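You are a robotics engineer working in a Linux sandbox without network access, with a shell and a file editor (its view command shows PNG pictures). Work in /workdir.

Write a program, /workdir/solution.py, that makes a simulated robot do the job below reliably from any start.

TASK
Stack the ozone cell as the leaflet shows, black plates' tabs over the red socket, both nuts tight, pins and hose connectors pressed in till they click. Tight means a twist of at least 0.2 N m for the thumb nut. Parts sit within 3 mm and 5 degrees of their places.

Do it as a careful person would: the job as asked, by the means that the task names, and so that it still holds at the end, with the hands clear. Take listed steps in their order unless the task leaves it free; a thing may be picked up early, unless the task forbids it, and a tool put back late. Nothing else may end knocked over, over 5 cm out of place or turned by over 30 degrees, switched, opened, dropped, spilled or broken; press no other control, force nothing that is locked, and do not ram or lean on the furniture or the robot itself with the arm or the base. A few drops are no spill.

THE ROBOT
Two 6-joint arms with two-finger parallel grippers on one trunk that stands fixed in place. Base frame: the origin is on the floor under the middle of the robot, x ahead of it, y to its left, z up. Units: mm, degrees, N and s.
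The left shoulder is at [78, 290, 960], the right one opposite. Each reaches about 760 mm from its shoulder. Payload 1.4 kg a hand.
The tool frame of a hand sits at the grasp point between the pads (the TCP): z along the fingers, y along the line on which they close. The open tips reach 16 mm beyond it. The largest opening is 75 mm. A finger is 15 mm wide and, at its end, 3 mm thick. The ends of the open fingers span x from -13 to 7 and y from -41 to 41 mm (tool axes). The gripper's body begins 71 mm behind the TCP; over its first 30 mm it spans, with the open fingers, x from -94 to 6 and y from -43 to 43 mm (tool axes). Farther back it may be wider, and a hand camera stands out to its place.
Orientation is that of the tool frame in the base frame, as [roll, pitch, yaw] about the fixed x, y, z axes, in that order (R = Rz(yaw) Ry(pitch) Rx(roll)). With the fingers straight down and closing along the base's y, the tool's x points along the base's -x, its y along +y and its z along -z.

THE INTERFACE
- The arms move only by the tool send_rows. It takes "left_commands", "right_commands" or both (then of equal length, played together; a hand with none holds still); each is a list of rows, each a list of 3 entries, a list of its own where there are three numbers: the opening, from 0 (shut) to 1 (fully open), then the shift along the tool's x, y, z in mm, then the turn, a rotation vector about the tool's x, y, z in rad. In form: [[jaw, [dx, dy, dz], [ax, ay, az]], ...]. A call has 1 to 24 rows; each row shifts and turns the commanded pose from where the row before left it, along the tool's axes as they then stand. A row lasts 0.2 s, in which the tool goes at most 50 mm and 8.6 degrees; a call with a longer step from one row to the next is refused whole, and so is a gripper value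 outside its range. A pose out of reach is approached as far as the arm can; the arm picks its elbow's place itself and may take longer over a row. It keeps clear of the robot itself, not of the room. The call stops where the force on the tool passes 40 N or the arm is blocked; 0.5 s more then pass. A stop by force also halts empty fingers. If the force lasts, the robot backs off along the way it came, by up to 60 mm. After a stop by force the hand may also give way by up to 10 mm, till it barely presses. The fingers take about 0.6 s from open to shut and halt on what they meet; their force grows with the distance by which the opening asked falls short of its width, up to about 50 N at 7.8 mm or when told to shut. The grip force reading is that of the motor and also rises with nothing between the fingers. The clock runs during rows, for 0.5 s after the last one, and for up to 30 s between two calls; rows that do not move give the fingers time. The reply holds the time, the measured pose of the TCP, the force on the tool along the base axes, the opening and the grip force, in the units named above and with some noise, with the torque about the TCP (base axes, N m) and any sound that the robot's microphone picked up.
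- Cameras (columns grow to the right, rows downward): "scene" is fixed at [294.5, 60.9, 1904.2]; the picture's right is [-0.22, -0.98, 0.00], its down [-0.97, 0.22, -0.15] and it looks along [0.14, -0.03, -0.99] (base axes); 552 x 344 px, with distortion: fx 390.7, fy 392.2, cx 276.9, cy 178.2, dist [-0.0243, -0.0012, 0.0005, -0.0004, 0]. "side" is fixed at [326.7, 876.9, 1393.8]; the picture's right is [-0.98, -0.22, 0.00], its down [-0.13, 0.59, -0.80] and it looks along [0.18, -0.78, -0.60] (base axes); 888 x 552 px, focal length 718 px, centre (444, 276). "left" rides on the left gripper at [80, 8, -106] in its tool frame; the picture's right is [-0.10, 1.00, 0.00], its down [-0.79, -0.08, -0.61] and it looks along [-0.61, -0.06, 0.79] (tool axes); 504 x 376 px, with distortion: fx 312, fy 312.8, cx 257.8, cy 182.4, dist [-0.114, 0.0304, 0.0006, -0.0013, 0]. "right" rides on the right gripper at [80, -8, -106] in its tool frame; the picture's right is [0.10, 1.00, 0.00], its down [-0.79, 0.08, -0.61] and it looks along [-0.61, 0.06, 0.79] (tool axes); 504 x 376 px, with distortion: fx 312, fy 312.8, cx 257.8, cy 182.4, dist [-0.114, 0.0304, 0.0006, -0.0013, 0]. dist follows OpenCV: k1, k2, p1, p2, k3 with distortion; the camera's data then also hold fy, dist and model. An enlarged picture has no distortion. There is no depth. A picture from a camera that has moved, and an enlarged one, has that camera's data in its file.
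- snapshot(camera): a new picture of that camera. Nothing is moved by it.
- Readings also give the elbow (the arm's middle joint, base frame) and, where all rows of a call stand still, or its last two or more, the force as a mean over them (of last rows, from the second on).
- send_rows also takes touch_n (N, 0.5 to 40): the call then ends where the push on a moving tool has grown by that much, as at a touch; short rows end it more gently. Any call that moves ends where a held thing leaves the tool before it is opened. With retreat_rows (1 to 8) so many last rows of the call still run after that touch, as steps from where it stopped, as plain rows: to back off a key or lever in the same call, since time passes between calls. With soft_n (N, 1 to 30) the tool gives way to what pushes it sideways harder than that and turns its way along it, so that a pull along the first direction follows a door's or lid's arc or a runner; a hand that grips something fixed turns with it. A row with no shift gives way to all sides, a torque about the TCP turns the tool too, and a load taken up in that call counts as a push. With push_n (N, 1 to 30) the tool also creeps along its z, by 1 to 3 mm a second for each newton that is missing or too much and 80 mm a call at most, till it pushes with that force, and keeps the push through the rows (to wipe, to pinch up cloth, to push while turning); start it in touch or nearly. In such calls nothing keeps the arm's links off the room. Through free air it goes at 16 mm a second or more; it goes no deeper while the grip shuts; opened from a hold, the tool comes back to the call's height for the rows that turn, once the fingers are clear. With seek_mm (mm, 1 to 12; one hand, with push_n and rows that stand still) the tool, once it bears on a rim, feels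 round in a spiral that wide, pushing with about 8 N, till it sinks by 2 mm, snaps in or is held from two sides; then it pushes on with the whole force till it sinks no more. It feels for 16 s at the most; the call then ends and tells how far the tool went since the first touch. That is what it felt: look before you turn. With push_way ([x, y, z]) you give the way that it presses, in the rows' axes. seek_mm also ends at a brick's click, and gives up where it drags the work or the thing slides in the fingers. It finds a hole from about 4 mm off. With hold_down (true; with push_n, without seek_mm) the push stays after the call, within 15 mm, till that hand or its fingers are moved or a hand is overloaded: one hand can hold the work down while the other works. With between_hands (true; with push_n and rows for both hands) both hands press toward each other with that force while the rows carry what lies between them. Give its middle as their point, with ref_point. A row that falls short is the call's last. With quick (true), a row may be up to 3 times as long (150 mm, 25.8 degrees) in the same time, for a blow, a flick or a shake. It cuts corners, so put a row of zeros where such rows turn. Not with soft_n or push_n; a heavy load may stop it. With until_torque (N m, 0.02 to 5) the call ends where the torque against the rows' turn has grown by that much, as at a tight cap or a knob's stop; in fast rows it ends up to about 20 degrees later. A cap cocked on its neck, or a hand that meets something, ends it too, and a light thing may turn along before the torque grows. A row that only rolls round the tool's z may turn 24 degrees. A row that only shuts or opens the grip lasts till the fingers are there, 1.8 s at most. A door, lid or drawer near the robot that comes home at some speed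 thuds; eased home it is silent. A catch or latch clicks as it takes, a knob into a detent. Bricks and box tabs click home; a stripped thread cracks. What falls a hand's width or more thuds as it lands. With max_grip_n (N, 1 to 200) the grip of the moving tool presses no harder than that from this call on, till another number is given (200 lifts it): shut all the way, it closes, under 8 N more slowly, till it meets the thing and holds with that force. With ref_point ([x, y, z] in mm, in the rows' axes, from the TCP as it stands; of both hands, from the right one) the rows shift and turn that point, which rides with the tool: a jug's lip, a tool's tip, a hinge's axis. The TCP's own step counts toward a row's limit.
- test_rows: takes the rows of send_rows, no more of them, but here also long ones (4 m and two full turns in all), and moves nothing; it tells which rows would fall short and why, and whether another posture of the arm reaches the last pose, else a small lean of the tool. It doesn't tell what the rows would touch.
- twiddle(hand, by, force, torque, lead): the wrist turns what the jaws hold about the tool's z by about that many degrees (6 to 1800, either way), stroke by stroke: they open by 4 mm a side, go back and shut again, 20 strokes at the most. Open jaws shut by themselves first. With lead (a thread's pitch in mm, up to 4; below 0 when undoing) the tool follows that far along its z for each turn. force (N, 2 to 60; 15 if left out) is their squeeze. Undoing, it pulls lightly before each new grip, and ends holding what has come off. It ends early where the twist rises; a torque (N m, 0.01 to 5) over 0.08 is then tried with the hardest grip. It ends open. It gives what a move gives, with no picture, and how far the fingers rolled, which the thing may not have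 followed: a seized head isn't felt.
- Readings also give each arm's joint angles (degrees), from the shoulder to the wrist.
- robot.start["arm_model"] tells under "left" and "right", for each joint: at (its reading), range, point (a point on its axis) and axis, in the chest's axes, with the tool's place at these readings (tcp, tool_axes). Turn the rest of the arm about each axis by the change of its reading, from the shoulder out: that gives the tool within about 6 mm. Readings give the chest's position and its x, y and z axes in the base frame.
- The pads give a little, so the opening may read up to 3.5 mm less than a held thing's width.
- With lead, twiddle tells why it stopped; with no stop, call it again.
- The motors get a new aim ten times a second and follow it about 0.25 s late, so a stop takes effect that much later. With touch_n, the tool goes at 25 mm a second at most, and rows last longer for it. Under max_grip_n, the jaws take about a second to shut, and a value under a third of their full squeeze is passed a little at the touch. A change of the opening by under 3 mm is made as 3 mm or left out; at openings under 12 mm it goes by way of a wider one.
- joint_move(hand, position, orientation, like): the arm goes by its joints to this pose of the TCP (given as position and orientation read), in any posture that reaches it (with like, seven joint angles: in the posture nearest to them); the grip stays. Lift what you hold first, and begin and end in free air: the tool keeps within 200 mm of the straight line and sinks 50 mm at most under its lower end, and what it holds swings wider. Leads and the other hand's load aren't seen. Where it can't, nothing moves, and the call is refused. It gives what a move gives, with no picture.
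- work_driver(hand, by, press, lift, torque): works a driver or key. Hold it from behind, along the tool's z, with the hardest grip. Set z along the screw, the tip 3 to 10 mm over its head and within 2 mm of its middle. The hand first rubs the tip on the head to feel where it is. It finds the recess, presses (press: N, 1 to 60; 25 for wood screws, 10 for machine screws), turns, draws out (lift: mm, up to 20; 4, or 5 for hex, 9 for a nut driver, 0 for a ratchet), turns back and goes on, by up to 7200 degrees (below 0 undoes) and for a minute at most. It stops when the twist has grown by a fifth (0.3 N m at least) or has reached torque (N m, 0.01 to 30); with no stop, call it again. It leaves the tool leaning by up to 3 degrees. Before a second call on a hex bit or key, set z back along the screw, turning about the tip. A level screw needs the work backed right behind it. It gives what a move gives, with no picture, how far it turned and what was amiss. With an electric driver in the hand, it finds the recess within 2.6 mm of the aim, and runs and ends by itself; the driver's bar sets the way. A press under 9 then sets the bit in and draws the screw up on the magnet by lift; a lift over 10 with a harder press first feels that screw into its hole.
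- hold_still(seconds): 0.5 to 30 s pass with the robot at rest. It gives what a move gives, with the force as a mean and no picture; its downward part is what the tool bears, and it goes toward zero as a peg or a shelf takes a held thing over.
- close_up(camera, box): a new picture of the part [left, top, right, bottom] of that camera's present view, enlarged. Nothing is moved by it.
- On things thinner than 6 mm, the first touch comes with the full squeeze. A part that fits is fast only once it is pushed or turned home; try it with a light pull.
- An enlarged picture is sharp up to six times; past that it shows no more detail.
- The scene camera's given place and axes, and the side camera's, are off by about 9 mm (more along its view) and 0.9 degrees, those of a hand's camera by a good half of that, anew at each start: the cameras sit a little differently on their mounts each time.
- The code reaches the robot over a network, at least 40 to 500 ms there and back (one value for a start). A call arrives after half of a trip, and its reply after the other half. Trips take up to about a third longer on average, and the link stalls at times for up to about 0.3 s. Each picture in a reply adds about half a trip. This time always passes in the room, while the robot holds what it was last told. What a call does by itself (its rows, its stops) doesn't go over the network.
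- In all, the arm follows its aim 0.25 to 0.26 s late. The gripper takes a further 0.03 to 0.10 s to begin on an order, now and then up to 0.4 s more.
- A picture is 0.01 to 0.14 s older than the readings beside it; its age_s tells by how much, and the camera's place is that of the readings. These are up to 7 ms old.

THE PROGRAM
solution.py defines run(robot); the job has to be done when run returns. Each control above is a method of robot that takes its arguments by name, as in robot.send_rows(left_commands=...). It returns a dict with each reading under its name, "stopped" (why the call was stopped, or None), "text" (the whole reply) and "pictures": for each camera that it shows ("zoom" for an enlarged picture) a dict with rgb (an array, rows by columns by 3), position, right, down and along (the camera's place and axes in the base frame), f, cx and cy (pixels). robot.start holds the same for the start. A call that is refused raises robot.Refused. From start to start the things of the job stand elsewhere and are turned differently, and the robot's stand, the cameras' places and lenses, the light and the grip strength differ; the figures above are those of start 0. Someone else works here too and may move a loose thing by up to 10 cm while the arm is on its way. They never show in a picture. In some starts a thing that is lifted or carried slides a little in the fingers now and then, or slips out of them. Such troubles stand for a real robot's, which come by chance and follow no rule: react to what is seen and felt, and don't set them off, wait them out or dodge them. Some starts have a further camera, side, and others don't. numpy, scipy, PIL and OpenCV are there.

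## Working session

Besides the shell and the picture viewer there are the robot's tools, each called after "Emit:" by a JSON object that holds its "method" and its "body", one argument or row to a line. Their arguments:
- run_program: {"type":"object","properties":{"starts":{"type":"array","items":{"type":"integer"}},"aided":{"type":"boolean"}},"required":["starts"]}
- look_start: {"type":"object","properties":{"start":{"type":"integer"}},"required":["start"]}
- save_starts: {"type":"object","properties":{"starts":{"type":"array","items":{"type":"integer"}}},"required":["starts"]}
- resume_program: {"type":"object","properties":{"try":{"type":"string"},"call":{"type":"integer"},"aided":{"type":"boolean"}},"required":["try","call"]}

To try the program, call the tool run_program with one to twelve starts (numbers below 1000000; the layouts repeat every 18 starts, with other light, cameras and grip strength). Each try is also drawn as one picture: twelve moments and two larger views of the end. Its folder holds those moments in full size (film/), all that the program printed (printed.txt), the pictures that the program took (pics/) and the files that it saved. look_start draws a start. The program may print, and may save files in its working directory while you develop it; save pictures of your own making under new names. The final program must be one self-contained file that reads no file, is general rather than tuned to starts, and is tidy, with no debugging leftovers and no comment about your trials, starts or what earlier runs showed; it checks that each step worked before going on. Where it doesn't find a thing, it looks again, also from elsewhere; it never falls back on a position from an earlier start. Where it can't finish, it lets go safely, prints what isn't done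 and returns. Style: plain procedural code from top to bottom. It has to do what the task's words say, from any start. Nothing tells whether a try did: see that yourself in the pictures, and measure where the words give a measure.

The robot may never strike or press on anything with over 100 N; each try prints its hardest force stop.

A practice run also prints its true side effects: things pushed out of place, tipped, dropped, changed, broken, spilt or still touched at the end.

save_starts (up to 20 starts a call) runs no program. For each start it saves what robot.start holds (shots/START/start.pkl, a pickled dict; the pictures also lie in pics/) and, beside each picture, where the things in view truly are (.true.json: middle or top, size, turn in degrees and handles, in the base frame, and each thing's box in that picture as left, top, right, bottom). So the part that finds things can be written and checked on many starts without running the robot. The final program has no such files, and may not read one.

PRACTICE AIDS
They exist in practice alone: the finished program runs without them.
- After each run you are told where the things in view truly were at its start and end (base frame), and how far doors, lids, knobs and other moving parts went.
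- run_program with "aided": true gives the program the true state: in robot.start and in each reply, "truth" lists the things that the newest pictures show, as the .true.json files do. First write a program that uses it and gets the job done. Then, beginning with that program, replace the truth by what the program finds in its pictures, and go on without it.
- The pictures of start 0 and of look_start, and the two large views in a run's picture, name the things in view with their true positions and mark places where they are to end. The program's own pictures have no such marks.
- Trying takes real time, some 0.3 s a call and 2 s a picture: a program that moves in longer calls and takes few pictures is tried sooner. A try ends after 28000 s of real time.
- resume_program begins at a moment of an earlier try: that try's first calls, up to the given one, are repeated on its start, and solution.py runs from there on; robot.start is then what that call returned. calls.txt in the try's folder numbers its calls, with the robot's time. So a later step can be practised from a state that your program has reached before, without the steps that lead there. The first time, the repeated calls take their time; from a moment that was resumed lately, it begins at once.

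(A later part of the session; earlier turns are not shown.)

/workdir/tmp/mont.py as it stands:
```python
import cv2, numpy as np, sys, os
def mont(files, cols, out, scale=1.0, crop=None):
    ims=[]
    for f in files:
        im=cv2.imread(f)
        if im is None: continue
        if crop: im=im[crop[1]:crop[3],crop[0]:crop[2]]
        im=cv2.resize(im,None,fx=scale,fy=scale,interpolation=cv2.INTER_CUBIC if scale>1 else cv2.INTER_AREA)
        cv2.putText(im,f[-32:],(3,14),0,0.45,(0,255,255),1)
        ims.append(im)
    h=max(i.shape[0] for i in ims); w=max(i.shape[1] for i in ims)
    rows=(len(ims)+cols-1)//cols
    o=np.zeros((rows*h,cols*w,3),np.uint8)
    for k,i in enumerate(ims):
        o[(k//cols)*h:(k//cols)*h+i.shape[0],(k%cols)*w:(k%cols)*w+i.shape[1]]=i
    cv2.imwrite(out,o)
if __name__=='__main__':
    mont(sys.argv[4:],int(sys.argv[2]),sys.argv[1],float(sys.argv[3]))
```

View /workdir/tmp/a.png

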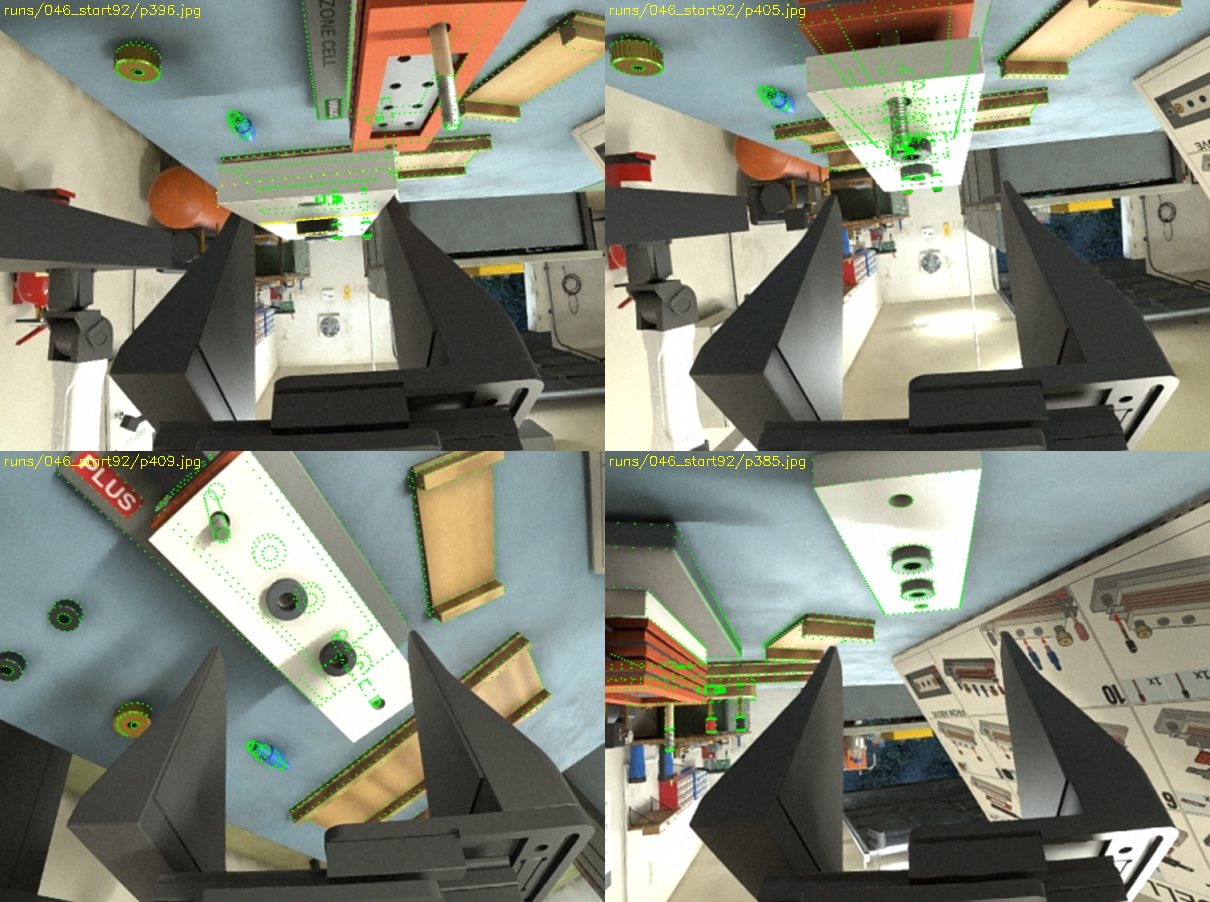

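```bash
cd /workdir && awk '/CK 15 /{f=1} /CK 16 /{f=0} f' runs/046_start99/log.txt | grep -v " push [3680] \|  at \| near \| base " | cut -c1-150 | head -110
```

```text
904 CK 15 clock 2289.6 real 2039
910 inspect connector (0.48 0.27 0.42 0.26 0.42 0.28) [396.8 -472. 748. ] [-0.8 0.5 -0. ] <p910>
910 move connector [396.8 -472. 748. ] r[w16 29/15>-60/0 d0]
915 look connector (0.67 302 1.50) [398. -472.6 747.9] <p915>
919 down 3.21 [0.5 -0.6 3.2] (-3.60 -1.10 7.90)
919 TROUBLE the fingers do not get down beside the connector 
921 aim left [1.3 -0.3 2.2 0. 0.3 0.1]
924 aim right [3.4 -2.3 2.1 0.1 0.5 0.2]
933 move connector [398. -472.6 747.9] r[w16 25/0>-65/0 d0]
938 look connector (0.65 311 0.72) [398.4 -472.7 747.9] <p938>
942 down 0.29 [2.3 -2.6 0.3] (-1.10 -0.80 1.80)
951 held connector (0.62 0.62) 377 [-1.4 0.1 -0.6 -0.1 -0.1 0. ] 14.1
952 over [18.4 -0.5 102. ] tilt[-0. 0.3] F[-0.1 0.1 -1.1] 
955 land 0 0.00 0.00 0.27 [20.1 -0.2 74.7] tilt[-0. 0.5] F[0.5 0.1 -1.2] 14.1
961 held connector (0.65 0.66) 354 [0.1 0. 0.1 -0. -0.7 0. ] 14.1
961 at [20.4 -0. 75.5] tilt[0.2 2.1] F[3.1 -2.4 0.5]
964 land 1 0.00 0.00 0.18 [20.3 -0.2 73.8] tilt[0.2 0.7] F[-1.5 -0.8 0.8] 14.1
968 at [20.4 -0.3 74.7] tilt[0.8 2.6] F[-2.5 1.4 0.6]
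973 land 2 -0.50 -0.50 0.45 [19.7 -0.3 75.8] tilt[0.1 0.9] F[-3.1 1.4 1.7] 14.1
977 at [20.5 -0. 74.7] tilt[0.5 2.3] F[-3.3 0.5 1.8]
982 land 3 -0.25 -1.00 0.40 [19.8 -2.2 77.7] tilt[0.1 1.1] F[-3.2 0.7 1.6] 14.1
988 held connector (0.61 0.63) 380 [-0.3 0. 0.2 -0. 0.1 -0. ] 14.1
988 at [19.8 -3.3 76.3] tilt[0.6 1.4] F[-3.4 3.1 0.5]
989 anew 3 0.40
991 aim right [0.2 0.6 1.8 -0.3 -0.1 -0.3]
996 held connector (0.63 0.63) 377 [-0.9 0. 1.2 0.1 -0.3 0.1] 14.1
1004 land 4 1.00 0.25 0.53 [20.6 0.2 74.6] tilt[-0. 0.8] F[-1.8 -0. 1.4] 14.1
1008 at [20.5 -0.1 75.8] tilt[0.5 2.1] F[0.2 -0.8 0.6]
1011 land 5 1.00 -0.75 0.25 [20. -0.5 73.4] tilt[0.5 0.8] F[-3. 0.3 0.5] 14.1
1015 at [20.1 -0.7 74.6] tilt[0.5 2.8] F[-3.4 0.1 1.1]
1020 land 6 0.75 -1.00 0.41 [22.2 -1.7 76.2] tilt[-0. 1.4] F[-0.8 -0.8 1.2] 14.1
1026 held connector (0.63 0.65) 389 [-0.3 0. 0.3 -0. 0. -0. ] 14.1
1026 at [22.3 -2. 76. ] tilt[0.8 3.1] F[2.1 -0.7 0.9]
1034 land 7 0.25 -0.75 0.76 [19.8 0.2 72.9] tilt[0.5 0.8] F[-3.4 1.1 1.4] 14.1
1038 at [20.2 -0.1 72.8] tilt[0.5 2.1] F[-3.7 1.1 0.3]
1039 anew 7 0.76
1041 aim right [-5.1 1.9 2.1 -0.1 -0. -0.5]
1046 held connector (0.65 0.65) 373 [-0.7 0. 0.8 -0. -0.1 0. ] 14.1
1053 land 8 1.75 0.75 0.42 [21.2 1.3 74.8] tilt[0.2 0.6] F[-2.7 -0. 1.5] 14.1
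1057 at [20.6 2.1 75.8] tilt[0.7 2.2] F[-5.7 2. 1.9]
1064 land 9 1.50 0.00 0.45 [20.4 -0.2 74.6] tilt[0.3 0.9] F[-4. 0.7 1.3] 14.1
1070 held connector (0.63 0.63) 353 [-0.1 0. 0.2 -0. 0.3 -0. ] 14.1
1070 at [20. -1. 72.4] tilt[1. 2.8] F[1.8 0.1 1.7]
1078 land 10 -1.75 -1.00 0.69 [18.7 -0.4 73.9] tilt[0. 0.9] F[-3.7 2.3 1.4] 14.1
1082 at [20.2 -0.8 75.3] tilt[0.7 2.8] F[2.3 0.2 2.3]
1089 land 11 -1.25 -0.75 0.39 [19.4 -1.4 77.2] tilt[-0.2 1.1] F[-3.9 1.8 1.2] 14.1
1093 at [18.2 -1.4 76.7] tilt[0.6 2.2] F[-3.4 1.1 0.3]
1094 anew 11 0.39
1096 aim right [-3.8 1.5 2.4 -0.3 0. -0.4]
1101 held connector (0.61 0.62) 375 [-0.6 0. 0.6 0. -0.3 0. ] 14.1
1102 TROUBLE the connector does not go into its place 
1104 aim right [-1.1 0.4 0.7 -0. -0. -0.2]
1109 held connector (0.58 0.59) 376 [-0.6 0. 0.8 -0.1 -0.4 -0.1] 14.1
1115 aim left [1.2 -0.3 2.2 -0. 0.2 0. ]
1126 move connector [395.6 -84.4 748. ] l[w16 -35/0>55/0 d0]
1134 look connector (0.57 408 4.60) [394.2 -87.1 748. ] <p1134>
1137 down -0.08 [0. 1.2 -0.1] (-2.00 3.10 0.90)
1146 held connector (0.52 0.54) 504 [-0.9 -0.3 2.9 -0.5 0.2 0.7] 14.7
1147 over [18.3 0. 108.7] tilt[0. 0.7] F[-0.6 -1.4 0.6] 
1151 land 0 0.00 0.00 0.32 [19.9 -0.9 75.6] tilt[-0.3 1. ] F[-0.2 0.3 1.6] 14.7
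1157 held connector (0.59 0.60) 446 [-0.3 -0.1 0.4 0.2 0.1 -0.1] 14.7
1157 at [20.5 -2. 76.1] tilt[0.3 0.9] F[-1.5 0.4 -0.4]
1165 land 1 -0.25 0.75 0.44 [19.5 -0.2 75.7] tilt[-0.1 0.8] F[1. 1.1 2.1] 14.7
1169 at [19. -1.2 76. ] tilt[0.1 0.5] F[0.4 0.5 -0.6]
1175 land 2 -0.25 1.75 0.48 [19.7 1.5 75.5] tilt[-0. 1.] F[0.2 0.7 1.6] 14.7
1179 at [19.5 0.9 75.7] tilt[0.1 1.1] F[0.4 1.2 -0.1]
1187 land 3 0.00 -2.00 1.01 [20. -3. 75.5] tilt[-0. 0.9] F[0.9 1.9 1.3] 14.7
1193 held connector (0.62 0.62) 444 [-0.2 -0. 0.1 0.1 -0.2 -0.1] 14.7
1193 at [19.8 -3.1 76.1] tilt[0.2 0.7] F[0. -0.1 -0.1]
1194 anew 3 1.01
1196 aim left [4.7 2.5 3.1 -0.4 0.4 0.4]
1201 held connector (0.52 0.52) 493 [-0.3 -0. 0.1 0. -0.3 0. ] 14.7
1209 land 4 0.50 0.25 0.12 [20.5 -0.5 75.5] tilt[0. 0.7] F[-0.2 0.6 1.4] 14.7
1213 at [20.6 -0.7 75.7] tilt[0.1 0.7] F[0.7 0.3 -0.3]
1220 land 5 0.25 2.00 0.36 [20.6 0.1 75.7] tilt[-0.2 1. ] F[1.4 1.8 0.5] 14.6
1224 at [21.1 -0.9 75.9] tilt[-0.1 0.7] F[-0.7 -0. -0.6]
1227 land 6 0.00 2.50 0.30 [20.3 1.1 75.8] tilt[-0.1 1. ] F[0.7 1.3 2.5] 14.6
1233 held connector (0.59 0.59) 440 [-0. -0. 0.1 0. -0. -0. ] 14.6
1233 at [21. -0.3 76. ] tilt[0.3 0.7] F[-0.6 0.2 0.7]
1236 land 7 -0.50 2.25 0.30 [19.3 1.4 75.9] tilt[0.2 0.7] F[-0.1 1.2 3.3] 14.6
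1240 at [19.2 0.8 76.1] tilt[0.2 0.7] F[-0.2 0.2 -0.7]
1241 anew 7 0.30
1243 aim left [4.3 0.2 2. -0.1 0.3 0.3]
1248 held connector (0.57 0.57) 457 [0.3 0.1 -0.4 -0.3 -0.4 0.1] 14.6
1253 land 8 1.00 -2.25 0.37 [22. -3.8 75.6] tilt[-0.3 0.8] F[1.6 1.2 2. ] 14.6
1257 at [21.5 -3.9 75.9] tilt[0. 0.6] F[-0.4 -0.5 0. ]
1265 land 9 1.00 -1.75 0.75 [21.9 -2.5 75.4] tilt[-0. 0.6] F[0.7 2.5 2.8] 14.6
1271 held connector (0.66 0.67) 436 [0.1 -0. -0.1 0.2 0.1 -0.1] 14.6
1271 at [22.3 -3.1 76. ] tilt[0.4 0.9] F[0.9 -0.4 -0.4]
1274 land 10 -1.25 0.50 0.20 [18.4 -0.3 75.9] tilt[0.1 0.8] F[0.7 2.1 2.5] 14.6
1278 at [17.1 -0.8 76.4] tilt[0.4 0.6] F[-0.7 -0.7 0. ]
1282 land 11 -0.50 -2.00 0.07 [19.4 -2.6 75.5] tilt[-0.1 0.7] F[1.1 1.6 2.1] 14.6
1286 at [19.3 -2.5 75.6] tilt[0.1 0.5] F[0.5 -0.1 -1. ]
1287 anew 11 0.07
1289 aim left [3.5 0.8 2. -0.2 0.3 0.3]
1294 held connector (0.57 0.59) 495 [2.7 0.3 -3.3 -0. 0.6 -0. ] 14.6
1295 TROUBLE the connector does not go into its place 
1297 aim left [4.2 1.2 2.5 -0.3 0.4 0.3]
1301 held connector (0.67 0.67) 447 [0.5 0. -0.7 -0.1 -0.3 0. ] 14.6
1310 aim right [1.6 0. 1.7 0. 0.3 0.1]
1319 move connector [370.5 553. 748. ] l[w16 45/0>-45/0 d0]
1324 look connector (0.64 264 0.84) [368.1 551.9 748. ] <p1324>
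1328 down -0.37 [-2. 0. -0.4] (-0.40 -0.80 2.20)
1338 held connector (0.66 0.66) 344 [0. 0.2 1.4 0.5 -1.4 0.4] 14.3
1339 over [19.1 -0.3 105. ] tilt[0.2 0.6] F[-1.9 -1.7 -0.6] 
1344 land 0 0.00 0.00 0.42 [20.5 -0.3 74.2] tilt[-0. 0.5] F[-1.4 -0.9 2.2] 14.3
1350 held connector (0.63 0.63) 279 [-0.1 0. 0.1 0.1 0. 0.1] 14.1
1350 at [22.1 -0.1 75.5] tilt[-0.8 0.8] F[1.4 0.9 0.8]
1357 land 1 -0.50 -0.25 0.10 [19.6 -0.7 73.6] tilt[-0.1 0.7] F[-1.2 -0.7 1.2] 14.1
1363 push 10 [19.3 1.6 64. ] tilt[-0. -0.3] F[-0.9 0.1 11. ]
```

```bash
cd /workdir && R=runs/046_start99; python3 tmp/mont.py tmp/a.png 3 0.66 $R/p951.jpg $R/p961.jpg $R/p1146.jpg $R/p1157.jpg $R/p1392.jpg $R/p1402.jpg $R/p1418.jpg $R/p1428.jpg $R/p1417.jpg; sed -n '/^955 land/,/^961 at/p;/^1151 land/,/^1157 at/p;/^1422 land/,/^1428 at/p' $R/log.txt | cut -c1-140
```

```text
955 land 0 0.00 0.00 0.27 [20.1 -0.2 74.7] tilt[-0. 0.5] F[0.5 0.1 -1.2] 14.1
956 push 3 [20.5 -0.6 73.4] tilt[0.2 1. ] F[2.6 -0.8 3.9]
957 push 6 [21.1 -0.2 70.9] tilt[0. 0.8] F[-0. -0.3 5.9]
958 push 8 [21.5 0.2 70. ] tilt[0.1 0.8] F[-0.7 -0.2 7.8]
959 push 0 [19.8 -1.6 73.6] tilt[0.5 2.6] F[3.1 -2.4 0.5]
960 base (end plate base) (0.75 143 1.06) [-0.5 0.1 0.8 1.4 0.8 -2.4] <p960>
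961 held connector (0.65 0.66) 354 [0.1 0. 0.1 -0. -0.7 0. ] 14.1
961 near <p961>
961 at [20.4 -0. 75.5] tilt[0.2 2.1] F[3.1 -2.4 0.5]
1151 land 0 0.00 0.00 0.32 [19.9 -0.9 75.6] tilt[-0.3 1. ] F[-0.2 0.3 1.6] 14.7
1152 push 3 [20.1 -0.7 75.3] tilt[-0.3 0.8] F[0.4 0.9 2.6]
1153 push 6 [20.3 -0.1 75. ] tilt[-0.5 0.6] F[-0.9 0.8 6.3]
1154 push 8 [20.5 0.2 74.7] tilt[-0.5 0.4] F[0.4 1.5 7.5]
1155 push 0 [19.6 -1.6 76. ] tilt[-0.1 0.9] F[-1.5 0.4 -0.4]
1156 base (end plate) (0.78 327 1.09) [0.3 -0.4 -1. -4.3 0.3 -1.2] <p1156>
1157 held connector (0.59 0.60) 446 [-0.3 -0.1 0.4 0.2 0.1 -0.1] 14.7
1157 near <p1157>
1157 at [20.5 -2. 76.1] tilt[0.3 0.9] F[-1.5 0.4 -0.4]
1422 land 0 0.00 0.00 0.17 [-20.2 -0.8 75.2] tilt[0.1 1. ] F[-1.5 0.6 1.3] 14.1
1423 push 3 [-20.3 -0.9 75.1] tilt[-0.1 0.9] F[0.9 -0.9 1. ]
1424 push 6 [-19.8 -0. 73.4] tilt[-0.4 0.2] F[1.6 -2.1 4.1]
1425 push 8 [-19.6 0.6 71.9] tilt[-0.4 -0. ] F[-0.4 0.3 7.4]
1426 push 0 [-21.2 -1.9 75.8] tilt[0. 1.1] F[-4.4 1.2 -0.8]
1427 base (end plate base) (0.89 172 0.56) [-0.2 0. 0.9 1.2 0.8 -2.3] <p1427>
1428 held connector (0.45 0.45) 316 [-0.1 -0. 0.1 -0.1 0.1 -0.1] 14.1
1428 near <p1428>
1428 at [-20. -1.2 75.7] tilt[0. 1.1] F[-4.4 1.2 -0.8]
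```

```bash
cd /workdir && ls && wc -l src/*.py && cat src/75_fitting.py
```

```text
__pycache__
build.sh
dev
pics
runs
shots
solution.py
src
start0
tmp
   175 src/10_geometry.py
   146 src/20_models.py
   142 src/30_edges.py
   222 src/40_motion.py
   358 src/50_seeing.py
   363 src/55_survey.py
   382 src/60_planning.py
   343 src/70_handling.py
   281 src/75_fitting.py
    88 src/77_plugs.py
   210 src/80_job.py
  2710 total
# ---------------------------------------------------------------- putting parts in their places

LEDGE_Z = 77.0


def base_pose():
    return things('base')[0]['T']


def height_of(T):
    return (inv(base_pose()) @ T)[2, 3]


def held_height(hand):
    return height_of(tool(hand) @ ARM[hand]['held']['grip'])


def place_for(move):
    return move['spot']['host']['T'] @ move['place']


def tool_over(move, z, dx=0.0, dy=0.0, turn=0.0):
    """The tool pose that holds the part over its place at height z, shifted along the base's axes and turned."""
    T = place_for(move)
    T = shifted(T, base_pose()[:3, :3] @ [dx, dy, z - height_of(T)]) @ pose(rz(turn))
    return T @ inv(ARM[move['hand']]['held']['grip'])


def look_at_work(hand, slipped=False):
    """Find the base and the part in the fingers; True where the part shows."""
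    thing = ARM[hand]['held']
    loosen(thing, np.r_[0.4, 0.1, 0.4, rad([0.3, 1, 0.3])])
    if slipped:
        loosen(thing, [3, 0.7, 3, 0.15 if thing['kind'] == 'gasket' else 0.03, 0.1, 0.02])
    pic = photo(hand)
    observe_all(pic)
    dbg('base', D['seen'], D['fit'], deg(offsets(hand)), pic=pic)
    motion_of(thing)
    if thing['kind'] in PINS and slipped:
        pic = photo(hand, thing['T'][:3, 3], 40)
        measure(pic, thing, [pose(ry(rad(a))) for a in np.arange(-12, 12.1, 2)], 1.0)
        dbg('tip', pic=pic)
    if thing['kind'] not in FLAT:
        pic = photo(hand, middle_of(thing['kind'], thing['T']), 105 if thing['kind'] in PINS else 70)
    found = measure(pic, thing, slips_of(thing) * slipped, min(0.9, thing['share'] - 0.04))
    dbg('near', pic=pic)
    return found


def view_of_place(move, z):
    """A tool pose near the one over the place from which the camera sees the base past the part."""
    hand, over = move['hand'], tool_over(move, z)
    if ARM[hand]['held']['kind'] in FLAT:
        return ([T for T in (tool_over(move, z, 0, dy) for dy in (50, -50)) if np.isfinite(strain(hand, T))] + [over])[0]
    mount, maps = ARM[hand]['mount'], height_maps()
    back = -unit((over @ mount)[:3, 2] * [1, 1, 0])
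    target = apply(base_pose(), [0.6 * (inv(base_pose()) @ place_for(move))[0, 3], 0, 60])
    excess = max(deg(np.arcsin(-over[2, 0])) - 30, 0)
    ways = [(d, up, a) for d in range(0, 151, 30) for up in (0, 25) for a in np.arange(0, excess + 1, 10)]
    views = np.array([shifted(over @ pose(ry(rad(a))), back * d + UP * up) for d, up, a in ways])
    rows = np.array([pixels(ARM[hand]['lens'], apply(inv(T @ mount), target))[1] for T in views])
    room = headroom(maps, views, *hand_points(hand, width(hand)))[1]
    cost = np.maximum(70 - rows, 0) + np.array(ways) @ [0.07, 0.04, -0.5] + strain(hand, views) / 5 + 1000 * (room < 5)
    return views[cost.argmin()]


def bring_over(move, z):
    """Carry the held part to height z over its place, and look at both on the way."""
    hand = move['hand']
    thing = ARM[hand]['held']
    view = view_of_place(move, z)
    travel(hand, joints_for(hand, view))
    hover(hand, view, 0, np.zeros((1, 3)), 99, tries=1)
    still_held(hand)
    if not look_at_work(hand, True):
        raise Trouble(f'the {thing["kind"]} does not show in the fingers')
    if thing['kind'] not in FLAT:
        line(hand, tool_over(move, z), 15)


def off_place(move, q):
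    """How far the held part is from its place along the base's x and y, at these joint readings."""
    T = true_pose(move['hand'], q) @ ARM[move['hand']]['held']['grip']
    return (T - place_for(move))[:3, 3] @ base_pose()[:3, :2]


def likeliest(move, misses, capture):
    """Where to try next, by the spread of the estimate and by the tries that bore on a rim."""
    host = move['spot']['host']
    J = motion_of(ARM[move['hand']]['held']) - carried(motion_of(host), (place_for(move) - host['T'])[:3, 3])
    J = base_pose()[:3, :2].T @ J[:3]
    sight = (tool(move['hand']) @ ARM[move['hand']]['mount'])[:3, 2] @ base_pose()[:3, :2]
    spread = J @ S['P'] @ J.T + 0.6 * np.eye(2) + 2.0 * np.outer(sight, sight)
    grid = np.mgrid[-7:7.1:0.25, -7:7.1:0.25].transpose(1, 2, 0)
    chance = (1 + (grid @ np.linalg.inv(spread) * grid).sum(-1) / 4) ** -3
    for q in misses:
        chance *= 1 - 0.9 * np.exp(-(norm(grid - off_place(move, q), axis=-1) / capture) ** 4)
    return grid.reshape(-1, 2)[cv2.GaussianBlur(chance, (0, 0), 2.4 * capture).argmax()]


def push_on(move, forces):
    """Press the held part down harder and harder and follow it as it sinks, till it snaps in."""
    hand = move['hand']
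    tip, offset = ARM[hand]['held']['grip'][:3, 3], off_place(move, read_joints(hand))
    try:
        for force in [*forces, 0]:
            force *= not S['snapped']
            bear_down(hand, joints_for(hand, tool_over(move, held_height(hand), *offset)), force, tip)
            dbg('push', force, where(hand))
            if force == 0:
                break
    except Stopped:
        still_held(hand)


def enter(move, mouth, depth, capture, forces=()):
    """Lower the held part by depth past the height mouth, trying round about where it bears on a rim."""
    hand = move['hand']
    thing = ARM[hand]['held']
    large = thing['kind'] in FLAT
    points = apply(thing['grip'], [[-STUD_X, 0, 0], [STUD_X, 0, 0]] if large else [[0, 0, 0]])
    misses = []
    for k in range(12):
        dx, dy = likeliest(move, misses, capture)
        miss = hover(hand, tool_over(move, mouth, dx, dy), 7 if large else 5, points, 0.5 if large else 0.35)
        if miss < 3:
            sink(hand, held_height(hand) - mouth + (4 if forces else depth + 6))
            dbg('land', k, dx, dy, miss, where(hand), width(hand))
            misses.append(read_joints(hand))
            start = held_height(hand) if forces else mouth
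            if forces:
                push_on(move, forces)
            still_held(hand)
            if forces and S['snapped'] or held_height(hand) < max(start, mouth - 3) - depth:
                return
            if thing['kind'] == 'connector' and held_height(hand) > mouth + 3:
                # It bears on the rim, so it stands farther out of the fingers than it seemed.
                thing.update(grip=thing['grip'] @ pose(p=UP * (mouth - held_height(hand))), share=1.0)
                look_at_work(hand, True)
                misses = []
            elif large or k % 3 == 0:
                look_at_work(hand, large or k > 0 and not forces)
            if not large:
                absorb_touch(thing, mouth)
            dbg('  at', where(hand))
            play(hand, [swung(hand, joints_for(hand, tool_over(move, mouth)), 8)] * 3, pace=0.3)
        if miss >= 3 or forces and k % 4 == 3:
            dbg('anew', k, miss)
            ARM[hand]['adrift'] = True
            rise(hand, 25)
            bring_over(move, STUD_Z + 18)
    raise Trouble(f'the {thing["kind"]} does not go into its place')


def in_place(thing, place):
    T, kind = inv(place) @ thing['T'], thing['kind']
    return norm(T[:2, 3]) < 3 and abs(T[2, 3]) < (12 if kind in PLUGS else 4 if kind in FLAT else 7) and T[2, 2] > 0.97


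def check_set(hand, thing, place):
    """Look whether a part lies in its place on the base, in doubt also from above; if it shows elsewhere, it is loose."""
    pic = photo(hand)
    observe_all(pic)
    set_pose(thing, thing['T'], 1.5, 1.5, np.r_[4, rad([3, 3])])
    seen = observe(pic, thing)
    dbg('set', seen, twist(inv(base_pose() @ place) @ thing['T']) * [1, 1, 1, 57, 57, 57], pic=pic)
    if not in_place(thing, base_pose() @ place) or not seen and thing['kind'] in FLAT:
        elsewhere = inspect(thing, base_pose() @ place) and not in_place(thing, base_pose() @ place)
        thing['state'] = 'loose' if elsewhere else 'set'


def over_the_studs(move):
    """Thread a flat part or a bush over the studs and let it go on the stack."""
    hand = move['hand']
    thing = ARM[hand]['held']
    bring_over(move, STUD_Z + 18)
    enter(move, STUD_Z, 6, 1.4)
    shifts = [(0, 0, 0), (0, 3, 0), (0, -3, 0), (3, 0, 0), (-3, 0, 0), (0, 0, 2), (0, 0, -2)]
    for dx, dy, turn in shifts + [(dx * 1.7, dy * 1.7, turn * 1.7) for dx, dy, turn in shifts]:
        line(hand, tool_over(move, LEDGE_Z + 5, dx, dy, rad(turn)), 4)
        line(hand, tool_over(move, max(LEDGE_Z - 12, move['place'][2, 3]), dx, dy, rad(turn)), 4)
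        dbg('ledge', dx, dy, turn, held_height(hand), S['reply'][hand + '_force'])
        if held_height(hand) < LEDGE_Z - 3:
            break
        if dy:
            look_at_work(hand, True)
    else:
        raise Trouble(f'the {thing["kind"]} sticks on the studs')
    line(hand, tool_over(move, move['place'][2, 3] + move['drop'] + 1), 4)
    dbg('low', move['place'][2, 3], held_height(hand), S['reply'][hand + '_force'], width(hand))
    let_go(hand, move['grip']['opening'], base_pose() @ move['place'], 'set')
    rise(hand, 40)
    check_set(hand, thing, move['place'])


# ---------------------------------------------------------------- the thumb nuts

NUT_START, NUT_END, NUT_OPENING = 84.0, 78.0, 42.0
TIGHT = 0.2


def onto_the_thread(move):
    """Slip a nut over its stud, down to where its thread begins."""
    hand = move['hand']
    bring_over(move, STUD_Z + 14)
    enter(move, STUD_Z, 4, 1.1)
    line(hand, tool_over(move, NUT_START - 4), 3)
    dbg('low', held_height(hand), S['reply'][hand + '_force'])
    let_go(hand, NUT_OPENING, base_pose() @ flat(*move['place'][:2, 3], NUT_START), 'set')
    rise(hand, 30)


def longest_stroke(nut):
    """The hand, the grip and the turn of the longest easy clockwise stroke."""
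    maps, turns, best = height_maps(nut), turns_of('nut'), (-np.inf,)
    for hand in SIDE:
        for lean in range(-30, 41, 5):
            G = turns @ grip([0, 0, 11], 0, lean, 0, 26, 9.5, 0)['G']
            Ts = nut['T'] @ G
            easy = (strain(hand, Ts) < 12) & (headroom(maps, Ts, *hand_points(hand, NUT_OPENING))[0] > 5)
            for j in range(len(turns)):
                n = min(int(np.argmin(np.roll(easy[::-1], j + 1))) - 1, 12)
                best = max(best, (n - abs(lean) / 6, hand, G[j], rad(15 * n)), key=lambda b: b[0])
    if best[3] < rad(40):
        raise Trouble('there is no room to turn the nut')
    return best[1:]


def turn_to(hand, nut, G, start, end, step, **options):
    """Turn the hand about the nut's axis, clockwise from one angle to another."""
    angles = np.r_[np.linspace(start, end, int(abs(end - start) / step) + 2)[1:], end]
    play(hand, [joints_for(hand, nut['T'] @ pose(rz(-a)) @ G) for a in angles], **options)


def turned_by(hand, nut, G):
    return np.pi / 2 - wrap(yaw_of(inv(nut['T']) @ tool(hand) @ inv(G)) + np.pi / 2)


def twisted(hand, nut, G, start, end, step, torque):
    """Turn the nut on; True where it stops the hand with this torque."""
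    try:
        turn_to(hand, nut, G, start, end, step, until_torque=torque)
    except Stopped as stop:
        if 'torque' not in str(stop):
            raise
        return True
    return False


def screw_down(nut):
    """Turn a nut stroke by stroke till it is tight."""
    hand, G, stroke = longest_stroke(nut)
    use(hand)
    jaws(hand, NUT_OPENING)
    travel(hand, risen(hand, joints_for(hand, nut['T'] @ G), 40))
    observe_all(photo(hand))
    lower_onto(hand, nut['T'] @ G, 25, np.zeros((1, 3)))
    stops = 0
    for _ in range(int(8 * 2 * np.pi / stroke)):
        if not 21 < jaws(hand, 0) < 29:
            raise Trouble('the fingers missed the nut')
        height = height_of(nut['T'])
        # The aim lies a little low, which presses the nut onto its thread.
        low = dict(nut, T=raised(nut['T'], -3))
        stopped = twisted(hand, low, G, 0, stroke, rad(6.5 if height > NUT_END + 1 else 4.5), 1.5 * TIGHT)
        stops = stops + 1 if stopped else 0
        done = turned_by(hand, nut, G)
        # Where the fingers slip before twice the twist is reached, three stops in a row will do.
        tight = stopped and done < stroke - rad(10) and twisted(hand, low, G, done, min(done + rad(35), stroke), rad(1.5), 2 * TIGHT)
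        done = turned_by(hand, nut, G)
        dbg('stroke', height, deg(done), stops, tight, S['reply'][hand + '_moment'][2])
        nut['T'] = raised(nut['T'], -min(done / (2 * np.pi), max(height - NUT_END, 0)))
        turn_to(hand, nut, G, done, done, 1)
        jaws(hand, NUT_OPENING)
        if (tight or stops > 2) and height < NUT_END + 2.5:
            rise(hand, 35)
            unsettle(0.5, 0.5)
            return
        turn_to(hand, nut, G, done, 0, rad(6.5))
        retrim(hand, 0.5)
    raise Trouble('the nut does not get tight')
```

View /workdir/tmp/a.png

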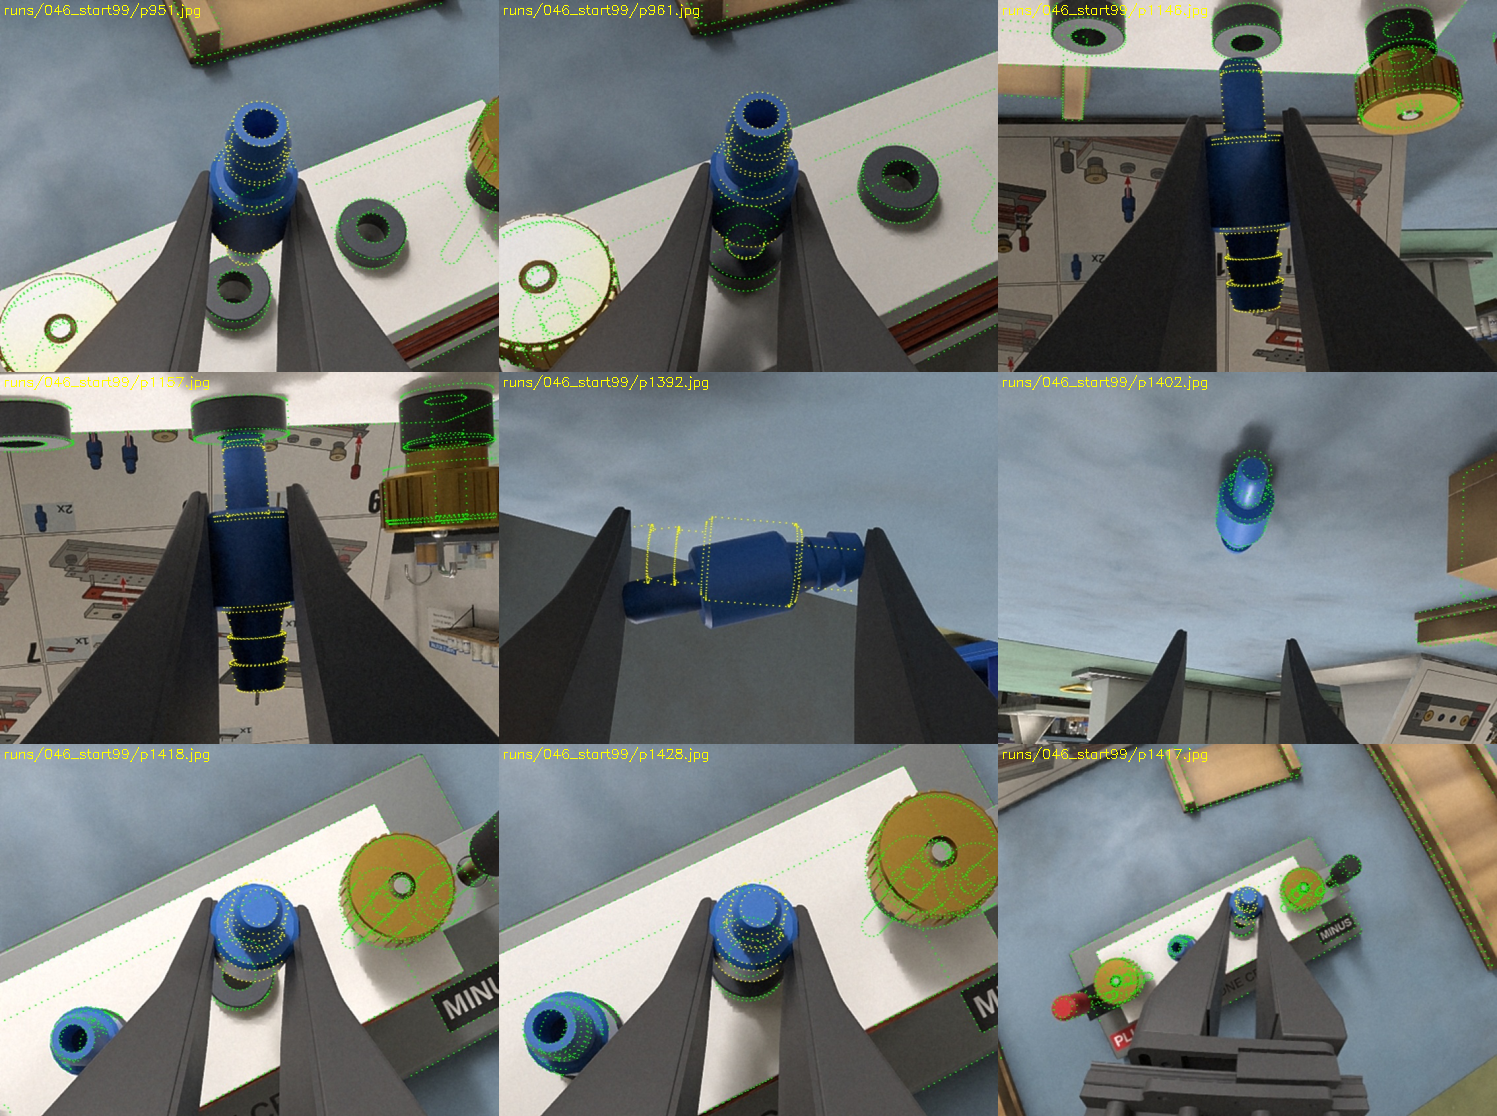

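```bash
cd /workdir && grep -n "" runs/046_start99/log.txt | awk -F: '$1>0' | sed -n '/ 13[4-9][0-9] /,$p' | head -5; tail -75 runs/046_start99/log.txt | cut -c1-220
```

```text
1357 land 1 -0.50 -0.25 0.10 [19.6 -0.7 73.6] tilt[-0.1 0.7] F[-1.2 -0.7 1.2] 14.1
1358 push 3 [19.3 -0.5 71.6] tilt[0.5 0.4] F[-2.6 -1.5 2.5]
1359 push 6 [19.1 0.7 69.5] tilt[0.7 -0.2] F[-0.7 -0.1 5.4]
1360 push 8 [19. 1. 65.5] tilt[0.5 -0.6] F[0.9 1. 8.2]
1361 push 0 [19.2 -1. 66.9] tilt[-0.2 0.4] F[1. 1.3 0.4]
1362 push 6 [19.2 0.7 65.3] tilt[-0.1 -0.3] F[-1.3 -0.1 6. ]
1363 push 10 [19.3 1.6 64. ] tilt[-0. -0.3] F[-0.9 0.1 11. ]
1364 push 12 [20.3 1.4 62.9] tilt[-0.2 -0.2] F[-1.8 -0.7 14. ]
1365 TEXT heard: snap
1365 push 14 [20.3 1.8 59.9] tilt[-0.3 -0.5] F[-0.5 0.2 16.2]
1366 push 0 [18.9 -0.9 62.2] tilt[-0.5 0.6] F[1.9 2.1 1.2]
1368 left True [499.5 58.9 804.9] 
1368 CK 16 clock 3459.2 real 3426
1368 move connector [670.8 -181.8 748.6] r[w47 35/0>35/0 d1]@633,-446,748
1378 look connector (0.42 312 1.57) [671.1 -183.1 749.3] <p1378>
1385 down 2.40 [0.4 -0.5 2.4] (-0.50 -0.70 6.50)
1391 base () (0.42 312 1.57) [-0.4 0. 0.9 1.4 1.1 -2.4] <p1391>
1392 held connector (0.15 0.18) 470 [-0. 0. -0. 0. 0. 0.] 45.4
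1392 near <p1392>
1397 move connector [632.2 -446.1 748. ] r[w16 45/0>-45/0 d0]
1402 look connector (0.49 277 2.91) [631.9 -448.2 748. ] <p1402>
1409 down 1.27 [-1.6 1.7 1.3] (-4.30 1.00 4.10)
1417 base (end plate base) (0.92 143 0.58) [-0.3 0.1 0.9 1.2 0.9 -2.4] <p1417>
1418 held connector (0.43 0.44) 395 [0.2 -0. -0.5 0.1 -0.1 0.1] 14.1
1418 near <p1418>
1419 over [-20.3 0.6 103.7] tilt[0.1 0.3] F[-2.3 1.4 -1.1] 
1422 land 0 0.00 0.00 0.17 [-20.2 -0.8 75.2] tilt[0.1 1. ] F[-1.5 0.6 1.3] 14.1
1423 push 3 [-20.3 -0.9 75.1] tilt[-0.1 0.9] F[0.9 -0.9 1. ]
1424 push 6 [-19.8 -0. 73.4] tilt[-0.4 0.2] F[1.6 -2.1 4.1]
1425 push 8 [-19.6 0.6 71.9] tilt[-0.4 -0. ] F[-0.4 0.3 7.4]
1426 push 0 [-21.2 -1.9 75.8] tilt[0. 1.1] F[-4.4 1.2 -0.8]
1427 base (end plate base) (0.89 172 0.56) [-0.2 0. 0.9 1.2 0.8 -2.3] <p1427>
1428 held connector (0.45 0.45) 316 [-0.1 -0. 0.1 -0.1 0.1 -0.1] 14.1
1428 near <p1428>
1428 at [-20. -1.2 75.7] tilt[0. 1.1] F[-4.4 1.2 -0.8]
1436 land 1 -0.50 -0.25 0.73 [-21. -0. 75.] tilt[0.3 1. ] F[-0.1 0.6 1. ] 14.1
1437 push 3 [-20.6 0. 75. ] tilt[-0. 1.] F[2. -1.8 2.4]
1438 push 6 [-20.4 0.8 73.1] tilt[-0.3 0.5] F[-0.7 0.4 3.9]
1439 push 8 [-19.9 0.9 71.7] tilt[-0.3 0.4] F[1.6 -0.9 7.8]
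1440 push 0 [-21.3 -0.3 75.5] tilt[-0. 1.4] F[0.8 -0.9 1.1]
1440 at [-21.3 -0.3 75.6] tilt[-0. 1.4] F[0.8 -0.9 1.1]
1444 land 2 0.00 -0.75 0.19 [-19.9 -1.4 75. ] tilt[0.3 0.5] F[-2. -0.2 1.5] 14.1
1445 push 3 [-19.8 -1.2 75.1] tilt[-0. 0.5] F[0.3 -1.3 2. ]
1446 push 6 [-18.9 -0.3 73.5] tilt[-0.3 0.3] F[1.4 -2.1 4.2]
1447 push 8 [-18.9 0.1 71.9] tilt[-0.5 0.1] F[-2.3 0.9 6.6]
1448 push 0 [-19.6 -0.9 75.4] tilt[0. 1.] F[-2.6 2.4 0.5]
1448 at [-19.6 -0.8 75.5] tilt[0. 1.] F[-2.6 2.4 0.5]
1456 land 3 0.00 1.00 0.86 [-21.1 1.2 75.2] tilt[0.2 0.6] F[-1. 0.1 1.4] 14.1
1457 push 3 [-21. 1.2 74.9] tilt[-0.1 1. ] F[-1.3 -0.6 1.7]
1458 push 6 [-20.5 1.8 73.3] tilt[-0.4 0.7] F[1.8 -1.9 4.2]
1459 push 8 [-20.4 2.4 71.9] tilt[-0.3 0.5] F[-2.3 0.6 6.5]
1460 push 0 [-22.1 1.9 75.6] tilt[0.4 1.3] F[-1.2 0.3 0.2]
1461 base (end plate base) (0.91 182 0.12) [-0.4 0.1 0.9 1.2 0.8 -2.3] <p1461>
1462 held connector (0.45 0.45) 315 [-0. -0. 0. -0.1 0.1 -0.1] 14.1
1462 near <p1462>
1462 at [-23.3 1. 75.7] tilt[0.6 1.4] F[-1.2 0.3 0.2]
1463 anew 3 0.86
1465 aim right [-1.5 1.3 2.2 -0.4 -0. -0.2]
1469 base (end plate base) (0.94 139 0.67) [-0.3 0. 0.9 1.3 0.8 -2.4] <p1469>
1470 held connector (0.43 0.43) 405 [-0. -0. 0.1 -0.1 -0.3 -0.1] 14.1
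1470 near <p1470>
1477 land 4 0.50 0.50 0.31 [-19.4 -0. 75.3] tilt[-0.3 0.9] F[-2.5 0.9 1.2] 14.1
1478 push 3 [-19.2 0.8 74.8] tilt[-0.1 0.4] F[1. -0.6 2.8]
1479 push 6 [-18.6 1.6 72.8] tilt[-0.2 0.3] F[-1.3 -0.2 5.7]
1480 push 8 [-19.1 1.5 71.5] tilt[-0.2 0.2] F[-1.9 2.7 9.6]
1481 push 0 [-19.8 -0.2 75.5] tilt[0.2 1.2] F[-1.3 1.3 1.8]
1481 at [-19.8 -0.2 75.7] tilt[0.2 1.2] F[-1.3 1.3 1.8]
1485 land 5 1.00 -0.75 0.26 [-19.3 -1.3 75.5] tilt[0.1 1.1] F[-0.7 0.2 0.6] 14.1
1486 push 3 [-19.7 -1.7 75.6] tilt[0.1 1. ] F[1.8 -1.6 2.8]
1487 push 6 [-18.7 -0.6 73.8] tilt[-0.1 0.8] F[1.9 -1.4 4. ]
1488 push 8 [-18.9 -0.5 72.2] tilt[-0. 0.3] F[-1.3 0.3 7.1]
1489 push 0 [-20.2 -2.4 75.9] tilt[0.3 1.4] F[-1.1 1.1 1.2]
1489 at [-20.2 -2.5 75.8] tilt[0.3 1.4] F[-1.1 1.1 1.2]
1493 EXC * 3 + [q + (back - q) * (1 - s) ** 2 for s in np.arange(1, 13) / 12] + [q], pace=0.4) ~~~~^^^^^^^^^^^^^^^^^^^^^^^^^^^^^^^^^^^^^^^^^^^^^^^^^^^^^^^^^^^^^^^^^^^^^^^^^^^^^^^^^^^^^^^^^^^^^^^^^^^ File "solution.py", l
1493 CK exc clock 3775.8 real 3701
```

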